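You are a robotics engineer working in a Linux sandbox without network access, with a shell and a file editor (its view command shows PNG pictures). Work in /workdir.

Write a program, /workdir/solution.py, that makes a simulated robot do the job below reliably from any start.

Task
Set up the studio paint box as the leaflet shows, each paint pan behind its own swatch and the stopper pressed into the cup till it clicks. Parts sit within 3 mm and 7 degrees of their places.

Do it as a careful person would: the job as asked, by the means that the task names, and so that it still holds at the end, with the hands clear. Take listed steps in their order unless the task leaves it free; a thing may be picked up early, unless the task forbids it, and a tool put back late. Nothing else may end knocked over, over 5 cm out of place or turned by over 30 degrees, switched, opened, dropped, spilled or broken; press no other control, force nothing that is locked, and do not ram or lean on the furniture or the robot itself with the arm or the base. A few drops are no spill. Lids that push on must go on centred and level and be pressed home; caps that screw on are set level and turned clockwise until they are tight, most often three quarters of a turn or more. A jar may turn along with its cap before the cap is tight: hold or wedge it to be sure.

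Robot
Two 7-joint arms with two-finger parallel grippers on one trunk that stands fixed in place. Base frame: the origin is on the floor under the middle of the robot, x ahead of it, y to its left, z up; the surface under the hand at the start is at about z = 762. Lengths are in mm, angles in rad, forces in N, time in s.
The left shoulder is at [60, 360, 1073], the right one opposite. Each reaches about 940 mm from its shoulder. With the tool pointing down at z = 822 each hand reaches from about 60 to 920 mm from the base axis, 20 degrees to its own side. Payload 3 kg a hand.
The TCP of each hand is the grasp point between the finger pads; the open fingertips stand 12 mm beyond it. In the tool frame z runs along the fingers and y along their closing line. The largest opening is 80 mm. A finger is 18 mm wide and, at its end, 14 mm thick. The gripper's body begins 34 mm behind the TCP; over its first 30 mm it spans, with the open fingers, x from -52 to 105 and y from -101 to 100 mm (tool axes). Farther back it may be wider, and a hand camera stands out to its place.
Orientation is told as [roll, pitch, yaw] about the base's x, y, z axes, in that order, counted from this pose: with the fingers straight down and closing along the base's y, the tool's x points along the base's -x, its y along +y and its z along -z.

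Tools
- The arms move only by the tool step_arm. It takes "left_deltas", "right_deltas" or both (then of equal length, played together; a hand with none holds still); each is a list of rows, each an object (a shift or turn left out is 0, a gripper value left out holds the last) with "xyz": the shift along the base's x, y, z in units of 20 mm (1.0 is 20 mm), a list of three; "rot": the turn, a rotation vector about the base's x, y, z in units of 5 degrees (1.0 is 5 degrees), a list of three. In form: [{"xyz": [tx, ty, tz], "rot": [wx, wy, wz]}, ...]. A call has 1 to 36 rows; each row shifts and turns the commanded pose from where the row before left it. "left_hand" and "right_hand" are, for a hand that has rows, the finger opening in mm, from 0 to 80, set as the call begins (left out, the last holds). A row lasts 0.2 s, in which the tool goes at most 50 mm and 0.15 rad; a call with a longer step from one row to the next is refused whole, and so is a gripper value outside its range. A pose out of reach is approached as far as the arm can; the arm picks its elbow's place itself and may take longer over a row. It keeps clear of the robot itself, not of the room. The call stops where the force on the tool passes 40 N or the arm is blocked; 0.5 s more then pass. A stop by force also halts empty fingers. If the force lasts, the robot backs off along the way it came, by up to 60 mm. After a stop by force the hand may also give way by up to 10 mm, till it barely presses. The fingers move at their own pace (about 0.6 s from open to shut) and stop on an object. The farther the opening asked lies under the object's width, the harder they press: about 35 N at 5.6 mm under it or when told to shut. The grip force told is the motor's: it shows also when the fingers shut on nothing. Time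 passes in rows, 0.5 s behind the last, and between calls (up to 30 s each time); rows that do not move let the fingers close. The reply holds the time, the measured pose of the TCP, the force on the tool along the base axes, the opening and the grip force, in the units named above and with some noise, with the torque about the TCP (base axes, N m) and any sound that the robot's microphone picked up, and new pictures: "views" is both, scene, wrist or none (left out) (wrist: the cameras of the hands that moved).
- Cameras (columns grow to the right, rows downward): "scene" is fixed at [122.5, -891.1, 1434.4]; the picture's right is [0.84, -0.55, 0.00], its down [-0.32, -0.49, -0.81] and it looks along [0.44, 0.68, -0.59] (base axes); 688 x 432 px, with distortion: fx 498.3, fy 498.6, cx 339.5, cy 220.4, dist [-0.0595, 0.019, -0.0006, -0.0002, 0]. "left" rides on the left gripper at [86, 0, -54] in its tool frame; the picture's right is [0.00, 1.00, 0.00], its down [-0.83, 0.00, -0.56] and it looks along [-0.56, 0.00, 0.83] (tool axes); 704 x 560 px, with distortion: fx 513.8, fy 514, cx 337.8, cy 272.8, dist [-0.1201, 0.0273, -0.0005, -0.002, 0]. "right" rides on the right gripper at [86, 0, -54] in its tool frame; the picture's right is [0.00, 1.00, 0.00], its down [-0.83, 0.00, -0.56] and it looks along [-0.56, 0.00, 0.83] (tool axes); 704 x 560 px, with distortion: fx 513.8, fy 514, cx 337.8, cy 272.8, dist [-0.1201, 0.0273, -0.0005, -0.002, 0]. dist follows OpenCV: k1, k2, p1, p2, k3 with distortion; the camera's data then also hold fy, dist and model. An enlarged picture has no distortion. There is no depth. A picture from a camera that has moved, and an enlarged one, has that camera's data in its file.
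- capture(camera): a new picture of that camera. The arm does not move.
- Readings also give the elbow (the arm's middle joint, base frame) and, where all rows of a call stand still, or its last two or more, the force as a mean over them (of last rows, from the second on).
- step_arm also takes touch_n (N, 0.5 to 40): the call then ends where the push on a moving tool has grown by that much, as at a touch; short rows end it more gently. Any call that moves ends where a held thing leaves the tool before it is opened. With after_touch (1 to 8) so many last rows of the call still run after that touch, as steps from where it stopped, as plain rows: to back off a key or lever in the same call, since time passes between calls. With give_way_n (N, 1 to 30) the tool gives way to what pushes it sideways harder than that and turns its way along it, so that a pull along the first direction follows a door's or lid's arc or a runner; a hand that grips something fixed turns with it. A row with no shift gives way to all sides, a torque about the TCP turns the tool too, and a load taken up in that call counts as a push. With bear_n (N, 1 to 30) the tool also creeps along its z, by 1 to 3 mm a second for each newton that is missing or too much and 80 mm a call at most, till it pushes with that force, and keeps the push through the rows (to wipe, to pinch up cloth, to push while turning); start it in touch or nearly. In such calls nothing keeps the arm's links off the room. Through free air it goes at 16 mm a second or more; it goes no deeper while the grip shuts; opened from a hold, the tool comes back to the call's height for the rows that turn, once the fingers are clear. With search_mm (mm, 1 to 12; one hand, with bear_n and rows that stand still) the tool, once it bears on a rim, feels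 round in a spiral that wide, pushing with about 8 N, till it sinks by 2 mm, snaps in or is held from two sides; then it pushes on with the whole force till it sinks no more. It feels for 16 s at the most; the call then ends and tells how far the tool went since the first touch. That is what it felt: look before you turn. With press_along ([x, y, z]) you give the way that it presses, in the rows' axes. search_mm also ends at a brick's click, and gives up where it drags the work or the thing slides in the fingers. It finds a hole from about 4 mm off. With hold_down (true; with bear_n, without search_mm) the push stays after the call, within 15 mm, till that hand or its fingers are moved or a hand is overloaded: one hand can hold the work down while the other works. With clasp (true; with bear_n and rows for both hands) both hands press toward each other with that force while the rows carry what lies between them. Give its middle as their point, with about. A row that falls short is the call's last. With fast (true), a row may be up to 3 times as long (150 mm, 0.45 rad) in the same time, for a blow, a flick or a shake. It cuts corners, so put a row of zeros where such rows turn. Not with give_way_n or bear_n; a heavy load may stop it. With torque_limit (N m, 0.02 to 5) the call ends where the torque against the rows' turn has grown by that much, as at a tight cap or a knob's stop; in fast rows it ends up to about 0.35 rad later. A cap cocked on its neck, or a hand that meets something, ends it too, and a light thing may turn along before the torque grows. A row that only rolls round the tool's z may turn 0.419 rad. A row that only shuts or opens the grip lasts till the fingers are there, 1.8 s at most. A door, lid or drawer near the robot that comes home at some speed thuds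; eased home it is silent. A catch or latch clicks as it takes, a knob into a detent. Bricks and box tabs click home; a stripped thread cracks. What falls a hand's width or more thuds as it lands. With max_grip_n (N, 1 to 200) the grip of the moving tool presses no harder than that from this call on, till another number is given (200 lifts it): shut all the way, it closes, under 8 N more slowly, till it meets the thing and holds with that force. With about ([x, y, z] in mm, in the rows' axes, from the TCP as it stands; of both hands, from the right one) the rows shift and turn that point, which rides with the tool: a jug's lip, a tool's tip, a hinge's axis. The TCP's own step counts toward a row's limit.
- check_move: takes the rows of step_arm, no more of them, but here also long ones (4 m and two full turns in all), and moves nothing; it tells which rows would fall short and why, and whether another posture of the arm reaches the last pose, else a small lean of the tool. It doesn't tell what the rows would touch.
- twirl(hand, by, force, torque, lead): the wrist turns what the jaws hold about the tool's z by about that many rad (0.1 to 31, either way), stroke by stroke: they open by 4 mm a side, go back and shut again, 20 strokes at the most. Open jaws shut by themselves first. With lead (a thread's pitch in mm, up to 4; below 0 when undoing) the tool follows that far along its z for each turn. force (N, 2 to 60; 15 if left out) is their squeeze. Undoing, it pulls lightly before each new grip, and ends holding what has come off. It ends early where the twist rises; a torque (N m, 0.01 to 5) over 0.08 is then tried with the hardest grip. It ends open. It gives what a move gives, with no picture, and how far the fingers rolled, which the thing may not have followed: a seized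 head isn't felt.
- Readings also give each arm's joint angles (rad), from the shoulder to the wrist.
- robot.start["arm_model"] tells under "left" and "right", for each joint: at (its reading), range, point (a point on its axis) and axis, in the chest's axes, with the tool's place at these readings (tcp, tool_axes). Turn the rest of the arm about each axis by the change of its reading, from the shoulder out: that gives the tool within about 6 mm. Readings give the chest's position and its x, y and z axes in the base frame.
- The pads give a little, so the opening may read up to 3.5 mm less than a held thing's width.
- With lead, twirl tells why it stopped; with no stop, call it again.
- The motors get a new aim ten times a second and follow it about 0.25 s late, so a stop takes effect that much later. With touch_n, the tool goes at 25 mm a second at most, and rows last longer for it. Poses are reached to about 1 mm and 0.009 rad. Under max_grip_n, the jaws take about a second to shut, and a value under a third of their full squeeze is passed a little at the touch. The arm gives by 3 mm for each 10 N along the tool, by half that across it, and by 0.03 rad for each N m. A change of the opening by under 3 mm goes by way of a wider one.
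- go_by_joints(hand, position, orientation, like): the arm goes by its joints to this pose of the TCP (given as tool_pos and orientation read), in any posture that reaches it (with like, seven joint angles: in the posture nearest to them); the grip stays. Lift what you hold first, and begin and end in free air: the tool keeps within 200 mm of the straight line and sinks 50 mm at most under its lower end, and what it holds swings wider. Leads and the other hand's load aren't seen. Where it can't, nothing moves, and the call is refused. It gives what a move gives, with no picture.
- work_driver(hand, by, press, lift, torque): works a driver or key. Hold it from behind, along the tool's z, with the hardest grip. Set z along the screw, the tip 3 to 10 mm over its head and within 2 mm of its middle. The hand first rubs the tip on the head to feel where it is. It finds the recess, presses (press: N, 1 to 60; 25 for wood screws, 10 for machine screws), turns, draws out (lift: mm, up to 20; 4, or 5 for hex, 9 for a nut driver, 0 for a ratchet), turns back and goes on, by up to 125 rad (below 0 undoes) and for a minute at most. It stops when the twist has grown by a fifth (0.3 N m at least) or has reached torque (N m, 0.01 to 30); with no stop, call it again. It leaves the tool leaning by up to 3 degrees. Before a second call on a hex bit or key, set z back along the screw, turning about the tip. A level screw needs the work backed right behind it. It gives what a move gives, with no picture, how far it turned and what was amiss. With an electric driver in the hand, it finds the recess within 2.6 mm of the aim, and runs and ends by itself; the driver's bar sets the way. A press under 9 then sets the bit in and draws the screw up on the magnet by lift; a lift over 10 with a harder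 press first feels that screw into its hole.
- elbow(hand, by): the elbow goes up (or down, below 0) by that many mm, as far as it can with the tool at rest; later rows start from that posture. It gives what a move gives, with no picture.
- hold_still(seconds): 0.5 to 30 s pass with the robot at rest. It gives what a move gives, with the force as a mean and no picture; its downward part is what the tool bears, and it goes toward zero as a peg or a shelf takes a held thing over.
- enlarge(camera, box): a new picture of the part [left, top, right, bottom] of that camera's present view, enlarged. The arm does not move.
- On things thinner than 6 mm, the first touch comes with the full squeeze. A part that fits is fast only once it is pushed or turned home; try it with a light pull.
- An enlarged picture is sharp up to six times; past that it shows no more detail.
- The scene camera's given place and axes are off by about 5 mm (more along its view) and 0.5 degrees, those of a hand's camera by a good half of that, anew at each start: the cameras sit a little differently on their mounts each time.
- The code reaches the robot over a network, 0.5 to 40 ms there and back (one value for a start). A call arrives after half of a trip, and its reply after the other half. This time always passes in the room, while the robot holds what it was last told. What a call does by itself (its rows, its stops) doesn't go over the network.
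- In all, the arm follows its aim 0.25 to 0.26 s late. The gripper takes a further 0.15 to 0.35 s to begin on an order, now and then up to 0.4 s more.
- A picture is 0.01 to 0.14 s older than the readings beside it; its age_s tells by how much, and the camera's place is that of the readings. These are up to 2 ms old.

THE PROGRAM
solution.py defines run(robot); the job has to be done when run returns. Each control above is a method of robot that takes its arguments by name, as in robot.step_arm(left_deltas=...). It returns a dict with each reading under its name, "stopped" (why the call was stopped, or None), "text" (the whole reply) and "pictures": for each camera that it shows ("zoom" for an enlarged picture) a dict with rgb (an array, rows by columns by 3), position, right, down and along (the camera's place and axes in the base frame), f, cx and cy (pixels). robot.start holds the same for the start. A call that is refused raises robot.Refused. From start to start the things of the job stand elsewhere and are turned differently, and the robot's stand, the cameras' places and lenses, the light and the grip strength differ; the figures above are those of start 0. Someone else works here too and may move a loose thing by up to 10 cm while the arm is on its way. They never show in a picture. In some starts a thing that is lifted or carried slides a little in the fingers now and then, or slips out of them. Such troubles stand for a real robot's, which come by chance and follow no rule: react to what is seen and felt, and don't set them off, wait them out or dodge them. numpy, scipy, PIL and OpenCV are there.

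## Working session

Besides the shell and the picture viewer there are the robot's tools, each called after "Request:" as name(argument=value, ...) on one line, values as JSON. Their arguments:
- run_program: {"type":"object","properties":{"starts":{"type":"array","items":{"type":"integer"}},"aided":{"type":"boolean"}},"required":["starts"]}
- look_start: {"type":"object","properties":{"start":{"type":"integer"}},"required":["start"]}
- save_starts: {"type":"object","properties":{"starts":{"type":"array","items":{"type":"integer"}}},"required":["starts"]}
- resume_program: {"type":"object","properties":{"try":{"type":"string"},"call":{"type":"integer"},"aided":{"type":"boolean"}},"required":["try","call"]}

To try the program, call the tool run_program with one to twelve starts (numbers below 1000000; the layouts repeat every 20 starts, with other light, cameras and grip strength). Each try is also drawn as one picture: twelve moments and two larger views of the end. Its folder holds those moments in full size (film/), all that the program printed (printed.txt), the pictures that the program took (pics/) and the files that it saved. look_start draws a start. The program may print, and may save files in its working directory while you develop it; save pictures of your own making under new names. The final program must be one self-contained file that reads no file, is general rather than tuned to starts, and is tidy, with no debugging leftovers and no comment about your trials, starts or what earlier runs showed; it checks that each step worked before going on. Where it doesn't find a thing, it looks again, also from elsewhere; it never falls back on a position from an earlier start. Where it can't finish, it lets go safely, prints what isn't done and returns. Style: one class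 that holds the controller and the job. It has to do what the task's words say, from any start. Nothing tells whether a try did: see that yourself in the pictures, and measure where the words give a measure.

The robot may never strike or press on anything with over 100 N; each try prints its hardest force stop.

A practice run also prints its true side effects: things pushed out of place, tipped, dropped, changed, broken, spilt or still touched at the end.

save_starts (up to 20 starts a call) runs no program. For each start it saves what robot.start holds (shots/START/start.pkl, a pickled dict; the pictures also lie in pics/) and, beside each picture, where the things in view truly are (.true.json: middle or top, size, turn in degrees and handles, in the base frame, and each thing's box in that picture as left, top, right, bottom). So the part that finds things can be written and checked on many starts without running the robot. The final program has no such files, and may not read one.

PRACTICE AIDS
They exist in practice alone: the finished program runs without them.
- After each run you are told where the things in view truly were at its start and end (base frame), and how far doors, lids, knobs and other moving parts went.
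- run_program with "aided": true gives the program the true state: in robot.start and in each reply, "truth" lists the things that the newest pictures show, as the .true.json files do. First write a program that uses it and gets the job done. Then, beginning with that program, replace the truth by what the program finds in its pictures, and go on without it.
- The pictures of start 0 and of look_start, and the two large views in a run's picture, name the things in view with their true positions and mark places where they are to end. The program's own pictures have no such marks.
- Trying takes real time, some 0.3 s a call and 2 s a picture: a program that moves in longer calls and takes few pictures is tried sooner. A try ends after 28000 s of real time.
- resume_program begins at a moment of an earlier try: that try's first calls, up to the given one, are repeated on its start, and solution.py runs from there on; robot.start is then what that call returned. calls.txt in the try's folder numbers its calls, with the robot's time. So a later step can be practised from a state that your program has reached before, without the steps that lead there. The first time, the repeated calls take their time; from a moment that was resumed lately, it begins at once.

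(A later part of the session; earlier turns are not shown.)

Request:
run_program(starts=[0,1])

```text
start 0: the program ran to its end; ended at 697 s after 499 calls; force stops 0; side effects: none; picture: runs/007_start0/film.png
truly, at the start (base frame, mm): studio paint box middle [520.0, -186.0, 781.0], turned -87.0 degrees; yellow paint pan middle [509.0, -446.0, 778.0], turned -87.0 degrees; orange paint pan middle [509.0, 66.0, 778.0], turned -92.0 degrees; red paint pan middle [575.0, 12.0, 778.0], turned -90.0 degrees; pink paint pan middle [509.0, 174.0, 778.0], turned -95.0 degrees; purple paint pan middle [509.0, -554.0, 778.0], turned -95.0 degrees; blue paint pan middle [575.0, 120.0, 778.0], turned -93.0 degrees; teal paint pan middle [510.0, 3.0, 778.0], turned 36.0 degrees; green paint pan middle [509.0, -500.0, 778.0], turned -91.0 degrees; beige paint pan middle [575.0, 66.0, 778.0], turned -86.0 degrees; brown paint pan middle [509.0, -392.0, 778.0], turned -94.0 degrees; black paint pan middle [491.0, 126.0, 778.0], turned 102.0 degrees; white paint pan middle [575.0, 174.0, 778.0], turned -89.0 degrees; mixing dish middle [682.0, -549.0, 776.0], turned -125.0 degrees; water cup middle [602.0, -483.0, 789.0], turned -90.0 degrees; studio paintbrush middle [635.0, 90.0, 782.0], turned -180.0 degrees
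truly, at the end (base frame, mm): studio paint box middle [520.0, -186.0, 781.0], turned -87.0 degrees; yellow paint pan middle [532.0, -69.0, 786.0], turned -87.0 degrees; orange paint pan middle [534.0, -99.0, 786.0], turned -87.0 degrees; red paint pan middle [535.0, -131.0, 786.0], turned -87.0 degrees; pink paint pan middle [537.0, -162.0, 786.0], turned -87.0 degrees; purple paint pan middle [538.0, -193.0, 786.0], turned -87.0 degrees; blue paint pan middle [539.0, -223.0, 786.0], turned -87.0 degrees; teal paint pan middle [468.0, -73.0, 785.0], turned 93.0 degrees; green paint pan middle [470.0, -103.0, 785.0], turned -87.0 degrees; beige paint pan middle [472.0, -134.0, 785.0], turned -87.0 degrees; brown paint pan middle [473.0, -165.0, 785.0], turned -87.0 degrees; black paint pan middle [474.0, -196.0, 785.0], turned 93.0 degrees; white paint pan middle [476.0, -228.0, 785.0], turned -87.0 degrees; mixing dish middle [475.0, -287.0, 785.0], turned -87.0 degrees; water cup middle [543.0, -283.0, 796.0], turned -72.0 degrees; studio paintbrush middle [587.0, -140.0, 799.0], turned -177.0 degrees
27 r1210]   missing ['cup']
[452 t634 r1217] scan left (534.8 96.3 1010.6 y-29.2 t19.0)
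[454 t634 r1224]   see BRUSH None  s0.57/0.55 v0.93  
[455 t634 r1226]   see BRUSH None  s0.52/0.52 v0.95  
[455 t634 r1226]   missing ['cup']
[456 t637 r1229] scan left (367.6 82.2 1005.2 y-41.9 t19.1)
[457 t637 r1232]   missing ['cup']
[458 t641 r1236] scan left (634.7 100.7 1012.0 y-24.1 t19.4)
[460 t641 r1243]   see BRUSH brush (679.7 299.2 782.3 y-1.0 t0.4) s0.56/0.60 v0.95 [-6.5 -3.3  6.8] [(0.26, 'brush')]
[461 t641 r1246]   see BRUSH brush (591.5 308.7 769.9 y175.9 t0.0) s0.76/0.75 v0.34 [ 1.2  4.5 -5.7] [(0.33, 'brush')]
[461 t641 r1246]   missing ['cup']
[462 t645 r1248] scan left (496.4 238.7 1010.8 y-15.3 t19.4)
[464 t645 r1256]   see BRUSH None  s0.52/0.37 v0.77  
[464 t645 r1256]   missing ['cup']
[466 t652 r1261] scan right (532.2 -301.1 1008.4 y58.8 t19.0)
[468 t652 r1267]   see BRUSH None  s0.00/0.00 v0.00  
[469 t652 r1269]   see BRUSH None  s0.00/0.00 v0.00  
[470 t652 r1270]   see BRUSH None  s0.00/0.00 v0.00  
[470 t652 r1270]   missing ['cup']
[471 t656 r1272] scan right (553.2 -205.6 1012.1 y69.6 t19.3)
[473 t656 r1278]   see BRUSH None  s0.00/0.00 v0.00  
[474 t656 r1280]   see BRUSH None  s0.00/0.00 v0.00  
[475 t656 r1282]   see BRUSH None  s0.00/0.00 v0.00  
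[475 t656 r1282]   missing ['cup']
[476 t659 r1284] scan right (383.3 -212.4 1006.6 y76.9 t19.3)
[477 t659 r1287]   missing ['cup']
[478 t663 r1291] scan right (567.6 -496.8 1009.3 y36.5 t18.9)
[480 t663 r1297]   see CUP None  s0.29/0.34 v0.82  
[480 t663 r1297]   missing ['cup']
[481 t667 r1300] scan right (396.8 -494.5 1005.6 y31.2 t19.1)
[482 t667 r1303]   missing ['cup']
[483 t671 r1307] scan right (670.8 -521.6 1011.2 y37.0 t19.3)
[484 t671 r1311]   missing ['cup']
[485 t674 r1315] scan right (543.6 -643.5 1010.7 y21.6 t19.1)
[486 t674 r1318]   missing ['cup']
[488 t681 r1327] scan left (545.0 109.4 1010.0 y-79.0 t19.1)
[489 t681 r1330]   missing ['cup']
[490 t684 r1333] scan left (388.8 87.3 1006.4 y-91.8 t19.1)
[491 t684 r1337]   missing ['cup']
[492 t688 r1340] scan left (648.6 110.6 1013.3 y-74.4 t19.4)
[494 t688 r1347]   see BRUSH None  s0.00/0.00 v0.00  
[495 t688 r1349]   see BRUSH None  s0.00/0.00 v0.00  
[495 t688 r1349]   missing ['cup']
[496 t692 r1351] scan left (507.2 256.6 1009.1 y-65.2 t18.9)
[498 t692 r1357]   see BRUSH None  s0.60/0.58 v0.92  
[498 t692 r1357]   missing ['cup']
Cannot go on: the cup cannot be put in its place
Not done: cup, brush
[499 t697 r1360] end

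start 1: the program ran to its end; ended at 630 s after 436 calls; force stops 0; side effects: none; picture: runs/007_start1/film.png
truly, at the start (base frame, mm): studio paint box middle [619.0, -246.0, 781.0], turned -90.0 degrees; yellow paint pan middle [540.0, -501.0, 778.0], turned 133.0 degrees; orange paint pan middle [559.0, 16.0, 778.0], turned -92.0 degrees; red paint pan middle [625.0, -38.0, 778.0], turned -90.0 degrees; pink paint pan middle [559.0, 124.0, 778.0], turned -95.0 degrees; purple paint pan middle [548.0, -598.0, 778.0], turned 9.0 degrees; blue paint pan middle [625.0, 70.0, 778.0], turned -93.0 degrees; teal paint pan middle [559.0, -38.0, 778.0], turned -85.0 degrees; green paint pan middle [559.0, -550.0, 778.0], turned -91.0 degrees; beige paint pan middle [625.0, 16.0, 778.0], turned -86.0 degrees; brown paint pan middle [559.0, -442.0, 778.0], turned -94.0 degrees; black paint pan middle [559.0, 70.0, 778.0], turned -88.0 degrees; white paint pan middle [622.0, 141.0, 778.0], turned -77.0 degrees; mixing dish middle [662.0, -447.0, 779.0], turned 57.0 degrees; water cup middle [652.0, -533.0, 789.0], turned -90.0 degrees; studio paintbrush middle [685.0, 40.0, 782.0], turned 180.0 degrees
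truly, at the end (base frame, mm): studio paint box middle [619.0, -246.0, 781.0], turned -90.0 degrees; yellow paint pan middle [637.0, -131.0, 787.0], turned 90.0 degrees; orange paint pan middle [637.0, -161.0, 787.0], turned -89.0 degrees; red paint pan middle [637.0, -192.0, 787.0], turned -90.0 degrees; pink paint pan middle [637.0, -224.0, 787.0], turned -90.0 degrees; purple paint pan middle [637.0, -254.0, 787.0], turned -90.0 degrees; blue paint pan middle [638.0, -285.0, 787.0], turned -90.0 degrees; teal paint pan middle [572.0, -131.0, 787.0], turned -89.0 degrees; green paint pan middle [573.0, -162.0, 787.0], turned -90.0 degrees; beige paint pan middle [573.0, -192.0, 787.0], turned -90.0 degrees; brown paint pan middle [572.0, -224.0, 787.0], turned -90.0 degrees; black paint pan middle [573.0, -255.0, 787.0], turned -90.0 degrees; white paint pan middle [574.0, -286.0, 787.0], turned -90.0 degrees; mixing dish middle [570.0, -345.0, 787.0], turned 91.0 degrees; water cup middle [638.0, -344.0, 797.0], turned -74.0 degrees; studio paintbrush middle [689.0, -203.0, 798.0], turned -180.0 degrees
.7 11.9 1009.9 y33.0 t18.9)
[389 t557 r1096]   missing ['cup']
[390 t561 r1099] scan right (479.5 -3.1 1012.3 y40.3 t19.5)
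[391 t561 r1103]   missing ['cup']
[392 t564 r1107] scan right (710.4 -7.1 1002.2 y28.5 t9.0)
[393 t564 r1110]   missing ['cup']
[395 t573 r1120] scan left (612.0 180.3 1009.1 y-17.6 t19.3)
[397 t573 r1128]   see BRUSH brush (725.0 254.0 791.0 y-2.2 t0.0) s0.76/0.77 v0.90 [-11.1  -1.8  14.7] [(0.24, 'brush')]
[398 t573 r1130]   see BRUSH None  s0.55/0.53 v0.11  
[399 t573 r1132]   see BRUSH None  s0.00/0.00 v0.00  
[400 t573 r1134]   see BRUSH None  s0.00/0.00 v0.00  
[400 t573 r1134]   missing ['cup']
[402 t580 r1140] scan right (626.1 -359.8 1013.2 y51.6 t19.1)
[404 t580 r1147]   see BRUSH None  s0.00/0.00 v0.00  
[405 t580 r1148]   see BRUSH None  s0.00/0.00 v0.00  
[406 t580 r1150]   see BRUSH None  s0.00/0.00 v0.00  
[406 t580 r1150]   missing ['cup']
[407 t584 r1152] scan right (648.2 -265.8 1009.4 y61.3 t19.2)
[409 t584 r1158]   see BRUSH None  s0.00/0.00 v0.00  
[410 t584 r1160]   see BRUSH None  s0.00/0.00 v0.00  
[411 t584 r1162]   see BRUSH None  s0.00/0.00 v0.00  
[411 t584 r1162]   missing ['cup']
[412 t587 r1164] scan right (478.0 -265.5 1009.8 y64.3 t19.4)
[414 t587 r1171]   see CUP None  s0.23/0.24 v0.76  
[414 t587 r1171]   missing ['cup']
[415 t592 r1174] scan right (648.0 -559.2 1010.6 y33.1 t19.1)
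[417 t592 r1181]   see CUP None  s0.29/0.34 v0.79  
[417 t592 r1181]   missing ['cup']
[418 t596 r1183] scan right (483.6 -545.5 1011.1 y28.4 t19.3)
[419 t596 r1187]   missing ['cup']
[420 t600 r1191] scan right (752.7 -590.2 1010.0 y32.9 t19.1)
[421 t600 r1195]   missing ['cup']
[422 t603 r1198] scan right (623.3 -700.5 1008.0 y20.5 t19.3)
[423 t603 r1202]   missing ['cup']
[424 t609 r1209] scan right (657.8 1.5 1010.4 y82.5 t18.9)
[426 t609 r1216]   see BRUSH None  s0.59/0.61 v0.95  
[426 t609 r1216]   missing ['cup']
[427 t613 r1218] scan right (496.5 -9.5 1014.0 y90.3 t19.4)
[428 t613 r1222]   missing ['cup']
[429 t617 r1226] scan right (745.5 -75.5 987.9 y78.6 t0.7)
[430 t617 r1229]   missing ['cup']
[432 t625 r1236] scan left (626.7 194.3 1009.9 y-67.8 t19.1)
[434 t625 r1243]   see BRUSH brush (730.8 257.9 781.2 y-3.1 t0.0) s0.74/0.75 v0.49 [-2.3 -1.2  4.9] [(0.32, 'brush')]
[435 t625 r1246]   see BRUSH None (693.0 261.9 748.2 y-1.9 t0.3) s0.75/0.78 v0.43 [  6.6  -2.3 -28.1] [(0.68, 'brush')]
[435 t625 r1246]   missing ['cup']
Cannot go on: the cup cannot be put in its place
Not done: cup, brush
[436 t630 r1250] end
```

```bash
cd /workdir; sed -n '16,$p' runs/007_start0/printed.txt | cut -c1-200 | awk '/scan/{c++} c<5' | grep -v "plan \| box " | head -150
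```

```text
[34 t58 r97] calibrated left [0.41, -0.37, -0.33] [-2.2  3.9  1.7] bias [-0.2 -0.5  0.2] (520.2 -186.1 784.6 y-87.2 t1.3) white [150.  142.4 123.8] tints [[101, 91, 13], [100, 57, 12], [89, 18, 16], [
[35 t64 r103] scan left (532.2 97.0 1009.6 y-28.9 t19.4)
[37 t64 r114]   see WHITE_PAN white pan (575.7 173.6 770.1 y1.1 t0.0) s0.99/0.99 v1.00 [ 1.3 -0.3 -1. ] [(0.05, 'white'), (0.42, 'beige')]
[38 t64 r116]   see PAN pink pan (509.8 173.8 769.0 y175.0 t0.0) s1.00/0.99 v1.00 [ 0.3 -0.1 -2. ] [(0.04, 'pink'), (0.35, 'beige')]
[39 t64 r118]   see PAN teal pan (510.6 2.4 769.1 y125.9 t0.0) s1.00/1.00 v1.00 [-0.1 -1.1 -2. ] [(0.04, 'teal'), (0.61, 'blue')]
[40 t64 r119]   see PAN orange pan (509.6 65.6 769.3 y-2.1 t0.0) s1.00/0.93 v1.00 [ 0.1 -0.3 -1.8] [(0.04, 'orange'), (0.26, 'brown')]
[41 t64 r121]   see PAN red pan (575.6 11.5 769.7 y-0.1 t0.0) s1.00/1.00 v1.00 [ 1.3 -0.3 -1.4] [(0.02, 'red'), (0.32, 'orange')]
[42 t64 r123]   see PAN blue pan (575.8 119.6 769.4 y177.0 t0.0) s1.00/1.00 v1.00 [ 0.3 -0.3 -1.7] [(0.12, 'blue'), (0.41, 'purple')]
[43 t64 r125]   see PAN beige pan (575.5 65.6 770.1 y3.9 t0.0) s1.00/1.00 v1.00 [ 1.2 -0.2 -1. ] [(0.04, 'beige'), (0.3, 'yellow')]
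[44 t64 r127]   see PAN black pan (491.7 125.7 768.8 y12.4 t0.0) s1.00/1.00 v1.00 [-1.1  1.  -2.2] [(0.16, 'black'), (0.36, 'white')]
[45 t64 r129]   see BRUSH brush (635.6 87.6 781.7 y-90.0 t0.0) s0.88/0.91 v0.95 [-4.5  2.7  6.1] [(0.12, 'brush')]
[46 t64 r131]   see BRUSH None  s0.54/0.54 v0.95  
[47 t64 r133]   see PAN None  s0.41/0.49 v1.00  
[48 t64 r135]   see BRUSH None  s0.54/0.52 v0.95  
[48 t64 r135]   missing ['yellow pan', 'purple pan', 'green pan', 'brown pan', 'dish', 'cup', 'stopper']
[50 t76 r141] scan right (559.8 -479.0 1009.6 y-13.3 t19.0)
[52 t76 r152]   see PAN yellow pan (509.4 -446.0 769.4 y3.1 t0.0) s1.00/1.00 v1.00 [ 0.6  0.4 -1.6] [(0.06, 'yellow'), (0.29, 'beige')]
[53 t76 r154]   see PAN purple pan (509.6 -554.2 769.3 y175.2 t0.0) s1.00/1.00 v1.00 [-0.3 -1.  -1.7] [(0.06, 'purple'), (0.43, 'pink')]
[54 t76 r155]   see PAN green pan (509.5 -500.1 769.4 y-0.9 t0.0) s1.00/1.00 v1.00 [-0.4  0.3 -1.6] [(0.05, 'green'), (0.58, 'beige')]
[55 t76 r157]   see STOPPER stopper (603.0 -551.1 768.0 y0.0 t0.0) s1.00/1.00 v0.64 [ 2.2 -0.1 -3.1] [(0.06, 'stopper')]
[56 t76 r159]   see CUP cup (602.6 -482.9 769.2 y0.0 t0.0) s0.98/0.98 v1.00 [ 1.4 -0.2 -1.9] [(0.09, 'cup')]
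[57 t76 r161]   see DISH dish (681.6 -548.8 765.5 y55.5 t7.8) s0.43/0.91 v1.00 [ 3.1 -3.1 -5.6] [(0.06, 'dish')]
[58 t76 r163]   see PAN brown pan (509.2 -391.9 769.4 y176.1 t0.0) s1.00/1.00 v1.00 [ 0.5  1.7 -1.7] [(0.16, 'brown'), (0.22, 'beige')]
[58 t76 r163]   missing []
[58 t76 r163] == yellow pan
[60 t86 r170]   see PAN yellow pan (509.2 -445.9 769.9 y3.2 t0.0) s1.00/1.00 v1.00 [-0.2  0.1  0.4] [(0.1, 'yellow'), (0.25, 'beige')]
[65 t96 r185]    step: stopped in row 15 (right hand): the held thing left the tool; the commanded pose is now the measured one {} (514.3 -77.5 834.6 y92.8 t1.3) [0.2, 0.2, -0.3] 0.0
Trying again: the yellow pan slipped out of the fingers
[67 t100 r190] scan right (495.1 -87.7 1008.4 y31.9 t19.3)
[69 t100 r203]   see PAN yellow pan (510.5 -207.0 784.4 y3.2 t0.0) s1.00/1.00 v1.00 [-3.3  4.3 13.3] [(0.05, 'yellow'), (0.29, 'orange')]
[69 t100 r203]   missing []
[71 t110 r209]   see PAN yellow pan (510.2 -206.7 784.7 y3.9 t0.1) s0.96/0.96 v1.00 [-0.3  0.3  0.3] [(0.08, 'yellow'), (0.28, 'beige')]
[76 t114 r215]   settle 4 [ 0.2 -0.3 -0.1] [0.1 0.1 0. ]
[84 t124 r235]   in fingers fit (532.4 -68.8 790.5 y3.5 t2.4) s0.94 v0.84 n1 moved [0.1 0.1 0.2] slid [-0.1  0.1 -0.3] [ 1.1 -0.6 -0.2] w 37.3
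[86 t127 r239]   lowered yellow pan short 6.5 [0.8 1. ] True [-0.3, 0.3, -0.1]
[92 t132 r253]   in fingers fit (533.0 -70.1 791.0 y3.5 t1.3) s0.93 v0.84 n1 moved [-0.3 -0.   0. ] slid [-0. -0.  0.] [ 0. -0.  0.] w 37.3
[95 t136 r261]   lowered yellow pan short 0.5 [-0.1  0.9] True [-0.2, -0.2, 0.6]
[98 t140 r267]   see PAN yellow pan (532.1 -69.5 777.9 y3.1 t1.1) s1.00/1.00 v0.80 [-0.5 -1.3  0.4] [(0.04, 'yellow'), (0.29, 'orange')]
[98 t140 r267]   SEAT yellow pan True [ 0.4 -0.6  1. ]
[98 t140 r267] == orange pan
[100 t142 r272]   see PAN orange pan (509.1 65.9 770.0 y-1.9 t0.0) s1.00/1.00 v1.00 [-0.5  0.3  0.7] [(0.03, 'orange'), (0.27, 'brown')]
[109 t155 r295]   in fingers fit (535.4 -99.9 789.8 y3.3 t0.9) s0.98 v0.84 n1 moved [-0.1 -0.5 -1.1] slid [0.2 0.1 1.2] [-0.2 -0.4  0. ] w 36.8
[112 t159 r303]   lowered orange pan short 0.7 [0.4 0.7] True [-0.5, -0.7, -0.2]
[115 t162 r309]   see PAN orange pan (534.2 -99.6 777.6 y3.2 t1.2) s0.99/0.99 v0.80 [-0.1 -0.3 -0. ] [(0.04, 'orange'), (0.25, 'brown')]
[115 t162 r309]   SEAT orange pan True [-0.4  0.3  0.6]
[115 t162 r309] == red pan
[117 t165 r313]   see PAN red pan (575.0 11.9 769.7 y0.1 t0.0) s0.98/0.98 v1.00 [-0.5  0.4 -0. ] [(0.1, 'red'), (0.31, 'orange')]
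[127 t178 r337]   in fingers fit (535.0 -130.7 790.4 y3.2 t0.9) s0.99 v0.84 n1 moved [-0.5  0.2 -0.5] slid [-0.   0.2  0.3] [-0.5 -0.6 -0.2] w 37.3
[132 t182 r345]   settle 4 [-0.5 -0.  -0.4] [-0.2 -0.  -0. ]
[133 t184 r349]   lowered red pan short 0.2 [-0.4 -0.1] True [0.4, 0.3, 0.4]
[136 t188 r355]   see PAN red pan (535.1 -131.5 777.7 y3.1 t1.1) s1.00/1.00 v0.80 [-0.1 -0.3  0.4] [(0.06, 'red'), (0.32, 'orange')]
[136 t188 r355]   SEAT red pan True [ 0.3 -0.6  0.6]
[136 t188 r355] == pink pan
[138 t191 r361]   see PAN pink pan (508.8 173.7 769.6 y175.2 t0.0) s1.00/1.00 v1.00 [-1.  -0.1  0.6] [(0.05, 'pink'), (0.37, 'brown')]
[148 t206 r390]   in fingers fit (537.9 -160.7 790.1 y3.2 t1.5) s0.99 v0.84 n1 moved [-0.1  0.5 -0.8] slid [-0.4  0.1  0.7] [-0.  -0.6 -0. ] w 37.0
[150 t210 r397]   lowered pink pan short 0.7 [ 0.6 -0.4] True [-0.3, 0.8, 0.0]
[153 t214 r403]   see PAN pink pan (537.4 -162.5 777.7 y3.1 t1.0) s1.00/1.00 v0.80 [-0.4 -0.2  0.2] [(0.06, 'pink'), (0.34, 'brown')]
[153 t214 r403]   SEAT pink pan True [0.6 0.2 0.9]
[153 t214 r403] == purple pan
[155 t217 r409]   see PAN purple pan (509.1 -554.1 769.9 y175.2 t0.0) s1.00/1.00 v1.00 [-0.5  0.2  0.5] [(0.17, 'purple'), (0.41, 'pink')]
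[164 t230 r433]   in fingers fit (539.5 -190.3 791.5 y3.4 t0.7) s0.98 v0.84 n1 moved [ 0.3  0.1 -0.5] slid [-0.2  0.1  0. ] [-0.3 -0.2 -0.1] w 37.2
[167 t234 r441]   lowered purple pan short 0.2 [-0.1 -0.2] True [0.1, 1.2, -0.5]
[170 t238 r447]   see PAN purple pan (538.3 -192.8 777.8 y3.4 t1.1) s1.00/1.00 v0.80 [-0.5 -0.   0.5] [(0.15, 'purple'), (0.43, 'pink')]
[170 t238 r447]   SEAT purple pan True [ 0.2 -0.6  0.7]
[170 t238 r447] == blue pan
[172 t241 r453]   see PAN blue pan (575.3 119.7 769.9 y177.1 t0.0) s1.00/1.00 v1.00 [-0.5  0.1  0.6] [(0.06, 'blue'), (0.45, 'purple')]
[183 t256 r481]   in fingers fit (541.2 -223.7 790.9 y3.4 t1.1) s0.99 v0.84 n1 moved [-0.1 -0.   0.4] slid [-0.1  0.1 -0.4] [-0.1 -0.4 -0.1] w 37.0
[187 t261 r490]   lowered blue pan short 0.5 [-0.6  0.4] True [0.4, -0.5, 0.1]
[190 t265 r495]   see PAN blue pan (540.0 -223.7 777.6 y3.1 t1.2) s1.00/1.00 v0.80 [ 0.1 -0.2  0.2] [(0.17, 'blue'), (0.38, 'purple')]
[190 t265 r495]   SEAT blue pan True [-0.2 -0.5  0.7]
[190 t265 r495] == teal pan
[192 t268 r501]   see PAN teal pan (510.5 2.8 770.0 y126.1 t0.0) s1.00/1.00 v1.00 [-0.1  0.4  0.9] [(0.05, 'teal'), (0.61, 'blue')]
[200 t281 r527]   in fingers fit (468.9 -72.1 788.1 y2.9 t1.5) s0.87 v0.84 n19 moved [ 0.1 -2.4 -0.2] slid [-0.3  0.1 -0.1] [ 0.6 -0.5  0.1] w 37.1
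[205 t286 r536]   settle 4 [ 0.3  0.7 -0.1] [ 0.1 -0.1 -0. ]
[206 t289 r541]   lowered teal pan short 0.8 [-0.   1.3] True [-0.7, -0.4, 0.9]
[209 t293 r547]   see PAN teal pan (467.8 -73.0 776.2 y2.9 t1.1) s1.00/1.00 v0.80 [-0.8 -1.5 -0.1] [(0.09, 'teal'), (0.61, 'green')]
[209 t293 r547]   SEAT teal pan True [ 0.2 -0.8  0.7]
[209 t293 r547] == green pan
[211 t296 r553]   see PAN green pan (509.2 -500.2 769.8 y-0.8 t0.0) s1.00/1.00 v1.00 [-0.3 -0.   0.4] [(0.19, 'green'), (0.48, 'beige')]
[220 t310 r579]   in fingers fit (471.3 -102.6 789.7 y3.1 t1.4) s0.97 v0.84 n1 moved [-0.1  0.8 -0.1] slid [-0.4  0.1  0.4] [ 0.2 -0.8  0.2] w 37.2
[222 t314 r584]   lowered green pan short 1.1 [0.1 0.2] True [0.2, 0.0, 0.8]
[225 t318 r591]   see PAN green pan (470.5 -103.5 776.2 y3.2 t1.2) s1.00/1.00 v0.80 [ 0.3 -0.3 -0.5] [(0.09, 'green'), (0.55, 'beige')]
[225 t318 r591]   SEAT green pan True [0.1 0.4 0.6]
[225 t318 r591] == beige pan
[227 t320 r596]   see PAN beige pan (574.9 66.0 770.0 y4.0 t0.0) s0.98/0.98 v1.00 [-0.6  0.4 -0. ] [(0.04, 'beige'), (0.32, 'brown')]
[235 t333 r621]   in fingers fit (471.8 -134.7 788.8 y3.2 t1.1) s0.96 v0.84 n1 moved [ 0.1 -0.  -1.1] slid [0.1 0.1 1.2] [-0.3 -0.5  0.1] w 36.8
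[239 t338 r630]   lowered beige pan short 0.6 [ 0.5 -0.1] True [0.1, 0.3, 0.8]
[242 t342 r636]   see PAN beige pan (472.1 -134.0 776.4 y3.0 t1.3) s1.00/1.00 v0.80 [0.1 0.5 0. ] [(0.04, 'beige'), (0.29, 'brown')]
[242 t342 r636]   SEAT beige pan True [-0.3  0.6  0.7]
[242 t342 r636] == brown pan
[244 t344 r640]   see PAN brown pan (509.0 -392.2 769.9 y176.2 t0.1) s1.00/1.00 v1.00 [-0.2 -0.2  0.5] [(0.15, 'brown'), (0.25, 'beige')]
[252 t356 r663]   in fingers fit (473.3 -164.5 790.2 y3.1 t0.8) s0.97 v0.85 n1 moved [-0.6 -0.2  0.8] slid [ 0.2  0.1 -0.5] [-0.8 -0.6 -0.1] w 37.5
[254 t360 r669]   lowered brown pan short 0.7 [0.2 0.4] True [0.0, 0.3, 0.1]
[257 t363 r675]   see PAN brown pan (473.5 -164.8 776.4 y3.0 t1.3) s1.00/1.00 v0.80 [ 0.1 -0.2 -0. ] [(0.11, 'brown'), (0.27, 'beige')]
[257 t363 r675]   SEAT brown pan True [-0.2  0.3  0.7]
[257 t363 r675] == black pan
[259 t366 r681]   see PAN black pan (491.5 126.3 770.1 y12.6 t0.0) s1.00/1.00 v1.00 [-0.2  0.6  1.2] [(0.11, 'black'), (0.42, 'white')]
[267 t379 r706]   in fingers fit (473.7 -196.3 789.6 y2.9 t1.1) s0.98 v0.84 n1 moved [ 0.1 -0.   1.6] slid [ 0.2  0.1 -1.6] [-0.1 -0.6 -0. ] w 36.9
[270 t383 r714]   lowered black pan short 0.8 [0.2 0.2] True [0.7, 0.6, 0.4]
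[273 t387 r721]   see PAN black pan (474.7 -196.3 776.2 y2.9 t1.0) s1.00/0.99 v0.80 [-0.3 -0.1 -0.3] [(0.1, 'black'), (0.43, 'white')]
[273 t387 r721]   SEAT black pan True [-0.1 -0.1  0.5]
[273 t387 r721] == white pan
[277 t395 r733]   see WHITE_PAN white pan (575.5 173.9 770.4 y1.0 t0.0) s0.97/0.99 v1.00 [-0.2  0.3  0.3] [(0.05, 'white'), (0.42, 'beige')]
[282 t401 r739]   settle 4 [-0.1 -0.9  0.2] [-0.1 -0.2  0.1]
[290 t413 r762]   in fingers fit (476.8 -226.8 789.7 y-177.1 t1.1) s0.97 v0.70 n1 moved [-0.4  0.3  0.3] slid [ 0.5 -0.1 -0.2] [ 0.1 -0.1 -0.2] w 37.0
[295 t418 r772]   lowered white pan short 1.1 [-0.2 -0.4] True [-0.4, 0.4, 0.5]
[298 t422 r778]   see WHITE_PAN white pan (476.5 -227.3 776.7 y-177.2 t1.1) s0.99/0.99 v0.81 [0.3 0.3 0.1] [(0.06, 'white'), (0.41, 'beige')]
[298 t422 r778]   SEAT white pan True [0.1 0.1 1.2]
[298 t422 r778] == dish
[301 t430 r789]   see DISH dish (681.0 -549.3 765.8 y55.5 t7.8) s0.94/0.94 v1.00 [-0.6 -0.6  0.3] [(0.07, 'dish')]
[311 t446 r830]   in fingers fit (476.2 -284.3 789.4 y93.0 t2.1) s0.66 v0.88 n19 moved [-0.3  3.1 -1.2] slid [-0.6  0.1  0.9] [-0.2  1.6  0.1] w 42.0
[313 t453 r845]   lowered dish short 0.2 [-0.1  0.2] True [0.4, 1.0, 0.7]
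[316 t457 r852]   see DISH dish (474.8 -287.0 775.4 y93.1 t1.2) s0.92/0.92 v0.91 [-0.7 -0.7 -0.5] [(0.08, 'dish')]
[316 t457 r852]   SEAT dish True [ 0.4 -0.8 -0.2]
[316 t457 r852] == cup
[318 t460 r859]   see CUP cup (602.5 -483.0 769.6 y0.0 t0.1) s0.86/0.86 v1.00 [-0.2 -0.1  0.3] [(0.09, 'cup')]
[328 t475 r886]   in fingers fit (543.7 -281.5 790.5 y48.4 t1.1) s0.94 v0.87 n1 moved [ 1.   1.1 -0.4] slid [-1.5  0.1  0.1] [ 0.1 -0.3 -0. ] w 41.2
[330 t479 r893]   lowered cup short -0.0 [-0.  -0.1] False [0.4, -0.3, 4.6]
[333 t483 r900]   see CUP cup (544.1 -282.8 777.0 y48.1 t1.5) s0.95/0.95 v0.85 [ 0.6  0.1 -0.1] [(0.07, 'cup')]
[333 t483 r900]   SEAT cup True [ 0.   0.6 -0.1]
[333 t483 r900] == stopper
[335 t486 r906]   see STOPPER stopper (602.5 -550.9 768.7 y0.0 t0.0) s0.98/0.98 v0.64 [-0.5  0.2  0.7] [(0.05, 'stopper')]
[345 t501 r931]   in fingers fit (544.2 -282.4 821.3 y48.4 t2.7) s0.94 v0.37 n1 moved [ 0.1 -0.4 -0.4] slid [0.5 0.1 0.4] [ 0.3 -2.1 -0. ] w 14.9
[347 t504 r938]    step: None {'heard': 'snap'} (543.6 -282.6 834.0 y47.9 t1.2) [-0.6, 0.8, 5.0] 14.9
[347 t504 r938]   lowered stopper short 0.7 [ 0.5 -0.1] False [-0.6, 0.8, 5.0]
[348 t508 r947]    step: None {} (544.3 -282.7 832.9 y47.8 t1.3) [-7.5, -1.2, 30.0] 14.9
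time: 507.6
right joints allow a turn about the tool's z of: [3.491, -3.665]
[351 t512 r956]   see STOPPER stopper (542.9 -282.8 807.4 y47.9 t1.7) s0.98/1.00 v0.62 [-1.5  0.4  0. ] [(0.08, 'stopper')]
[351 t512 r956]   SEAT stopper True [-0.1 -0.1 -0.4]
[351 t512 r956] == brush
[354 t518 r966]   see BRUSH brush (635.6 89.7 783.2 y-90.1 t0.0) s0.79/0.79 v0.95 [0.1 2.1 1.5] [(0.19, 'brush')]
[364 t532 r992]   in fingers fit (589.6 -143.7 814.1 y-87.0 t1.4) s0.97 v0.37 n1 moved [-0.4  0.   2.2] slid [-0.2 -0.1 -1.9] [-0.1 -0.5  0.1] w 7.8
[369 t536 r999]   settle 4 [-0.6 -0.4 -0.1] [ 0.1 -0.2 -0.1]
[370 t539 r1004]   lowered brush short 2.6 [-0.1 -0.4] True [-0.5, 0.1, 0.0]
[373 t542 r1012]   see BRUSH brush (587.6 -144.8 799.5 y-87.5 t1.8) s0.86/0.86 v0.84 [-0.2 -1.7 -1.2] [(0.19, 'brush')]
[373 t542 r1012]   SEAT brush False [ 2.1 -0.3  1.5]
[376 t550 r1024]   see BRUSH brush (587.8 -146.6 799.4 y-87.3 t1.8) s0.95/0.99 v0.68 [ 0.2 -1.8 -0. ] [(0.23, 'brush')]
[386 t564 r1048]   in fingers fit (587.8 -141.8 812.4 y-87.0 t1.2) s0.97 v0.45 n1 moved [ 0.3 -0.   1.3] slid [-0.2 -0.1 -1.3] [-0.1 -0.1  0.1] w 7.4
[390 t568 r1056]   lowered brush short 1.0 [-0.6 -1.3] True [1.1, -0.4, 1.2]
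[393 t572 r1064]   see BRUSH brush (587.4 -143.6 799.6 y-86.8 t0.8) s0.98/0.97 v0.73 [ 0.2 -0.2  0.6] [(0.08, 'brush')]
[393 t572 r1064]   SEAT brush False [ 1.5 -0.5  1.6]
[395 t574 r1068]   see BRUSH brush (587.4 -143.6 799.7 y-86.8 t0.8) s0.96/0.96 v0.73 [ 0.1 -0.   0.1] [(0.09, 'brush')]
[405 t587 r1090]   in fingers fit (588.8 -141.9 811.1 y-86.9 t0.8) s0.97 v0.47 n1 moved [ 0.4  0.1 -1.1] slid [-0.3 -0.1  1.1] [ 0.  -0.2 -0. ] w 7.7
[408 t591 r1097]   lowered brush short 0.9 [-0.4 -0.2] True [-0.4, 1.0, 0.9]
[411 t594 r1104]   see BRUSH brush (587.3 -142.6 799.5 y-86.8 t1.2) s0.96/0.96 v0.74 [-0.3 -0.2  0.5] [(0.07, 'brush')]
[411 t594 r1104]   SEAT brush True [ 0.3 -0.8  1.4]
[414 t598 r1114]   see PAN yellow pan (531.6 -69.7 778.2 y3.1 t0.9) s0.99/0.99 v0.72 [-0.4 -0.4  1.4] [(0.09, 'yellow'), (0.26, 'beige')]
[414 t598 r1114]   SEAT yellow pan True [ 0.3 -0.4  1.4]
[415 t598 r1116]   see PAN orange pan (533.9 -99.8 778.0 y3.2 t0.9) s0.99/0.99 v0.73 [0.2 0.5 1.2] [(0.11, 'orange'), (0.24, 'brown')]
```

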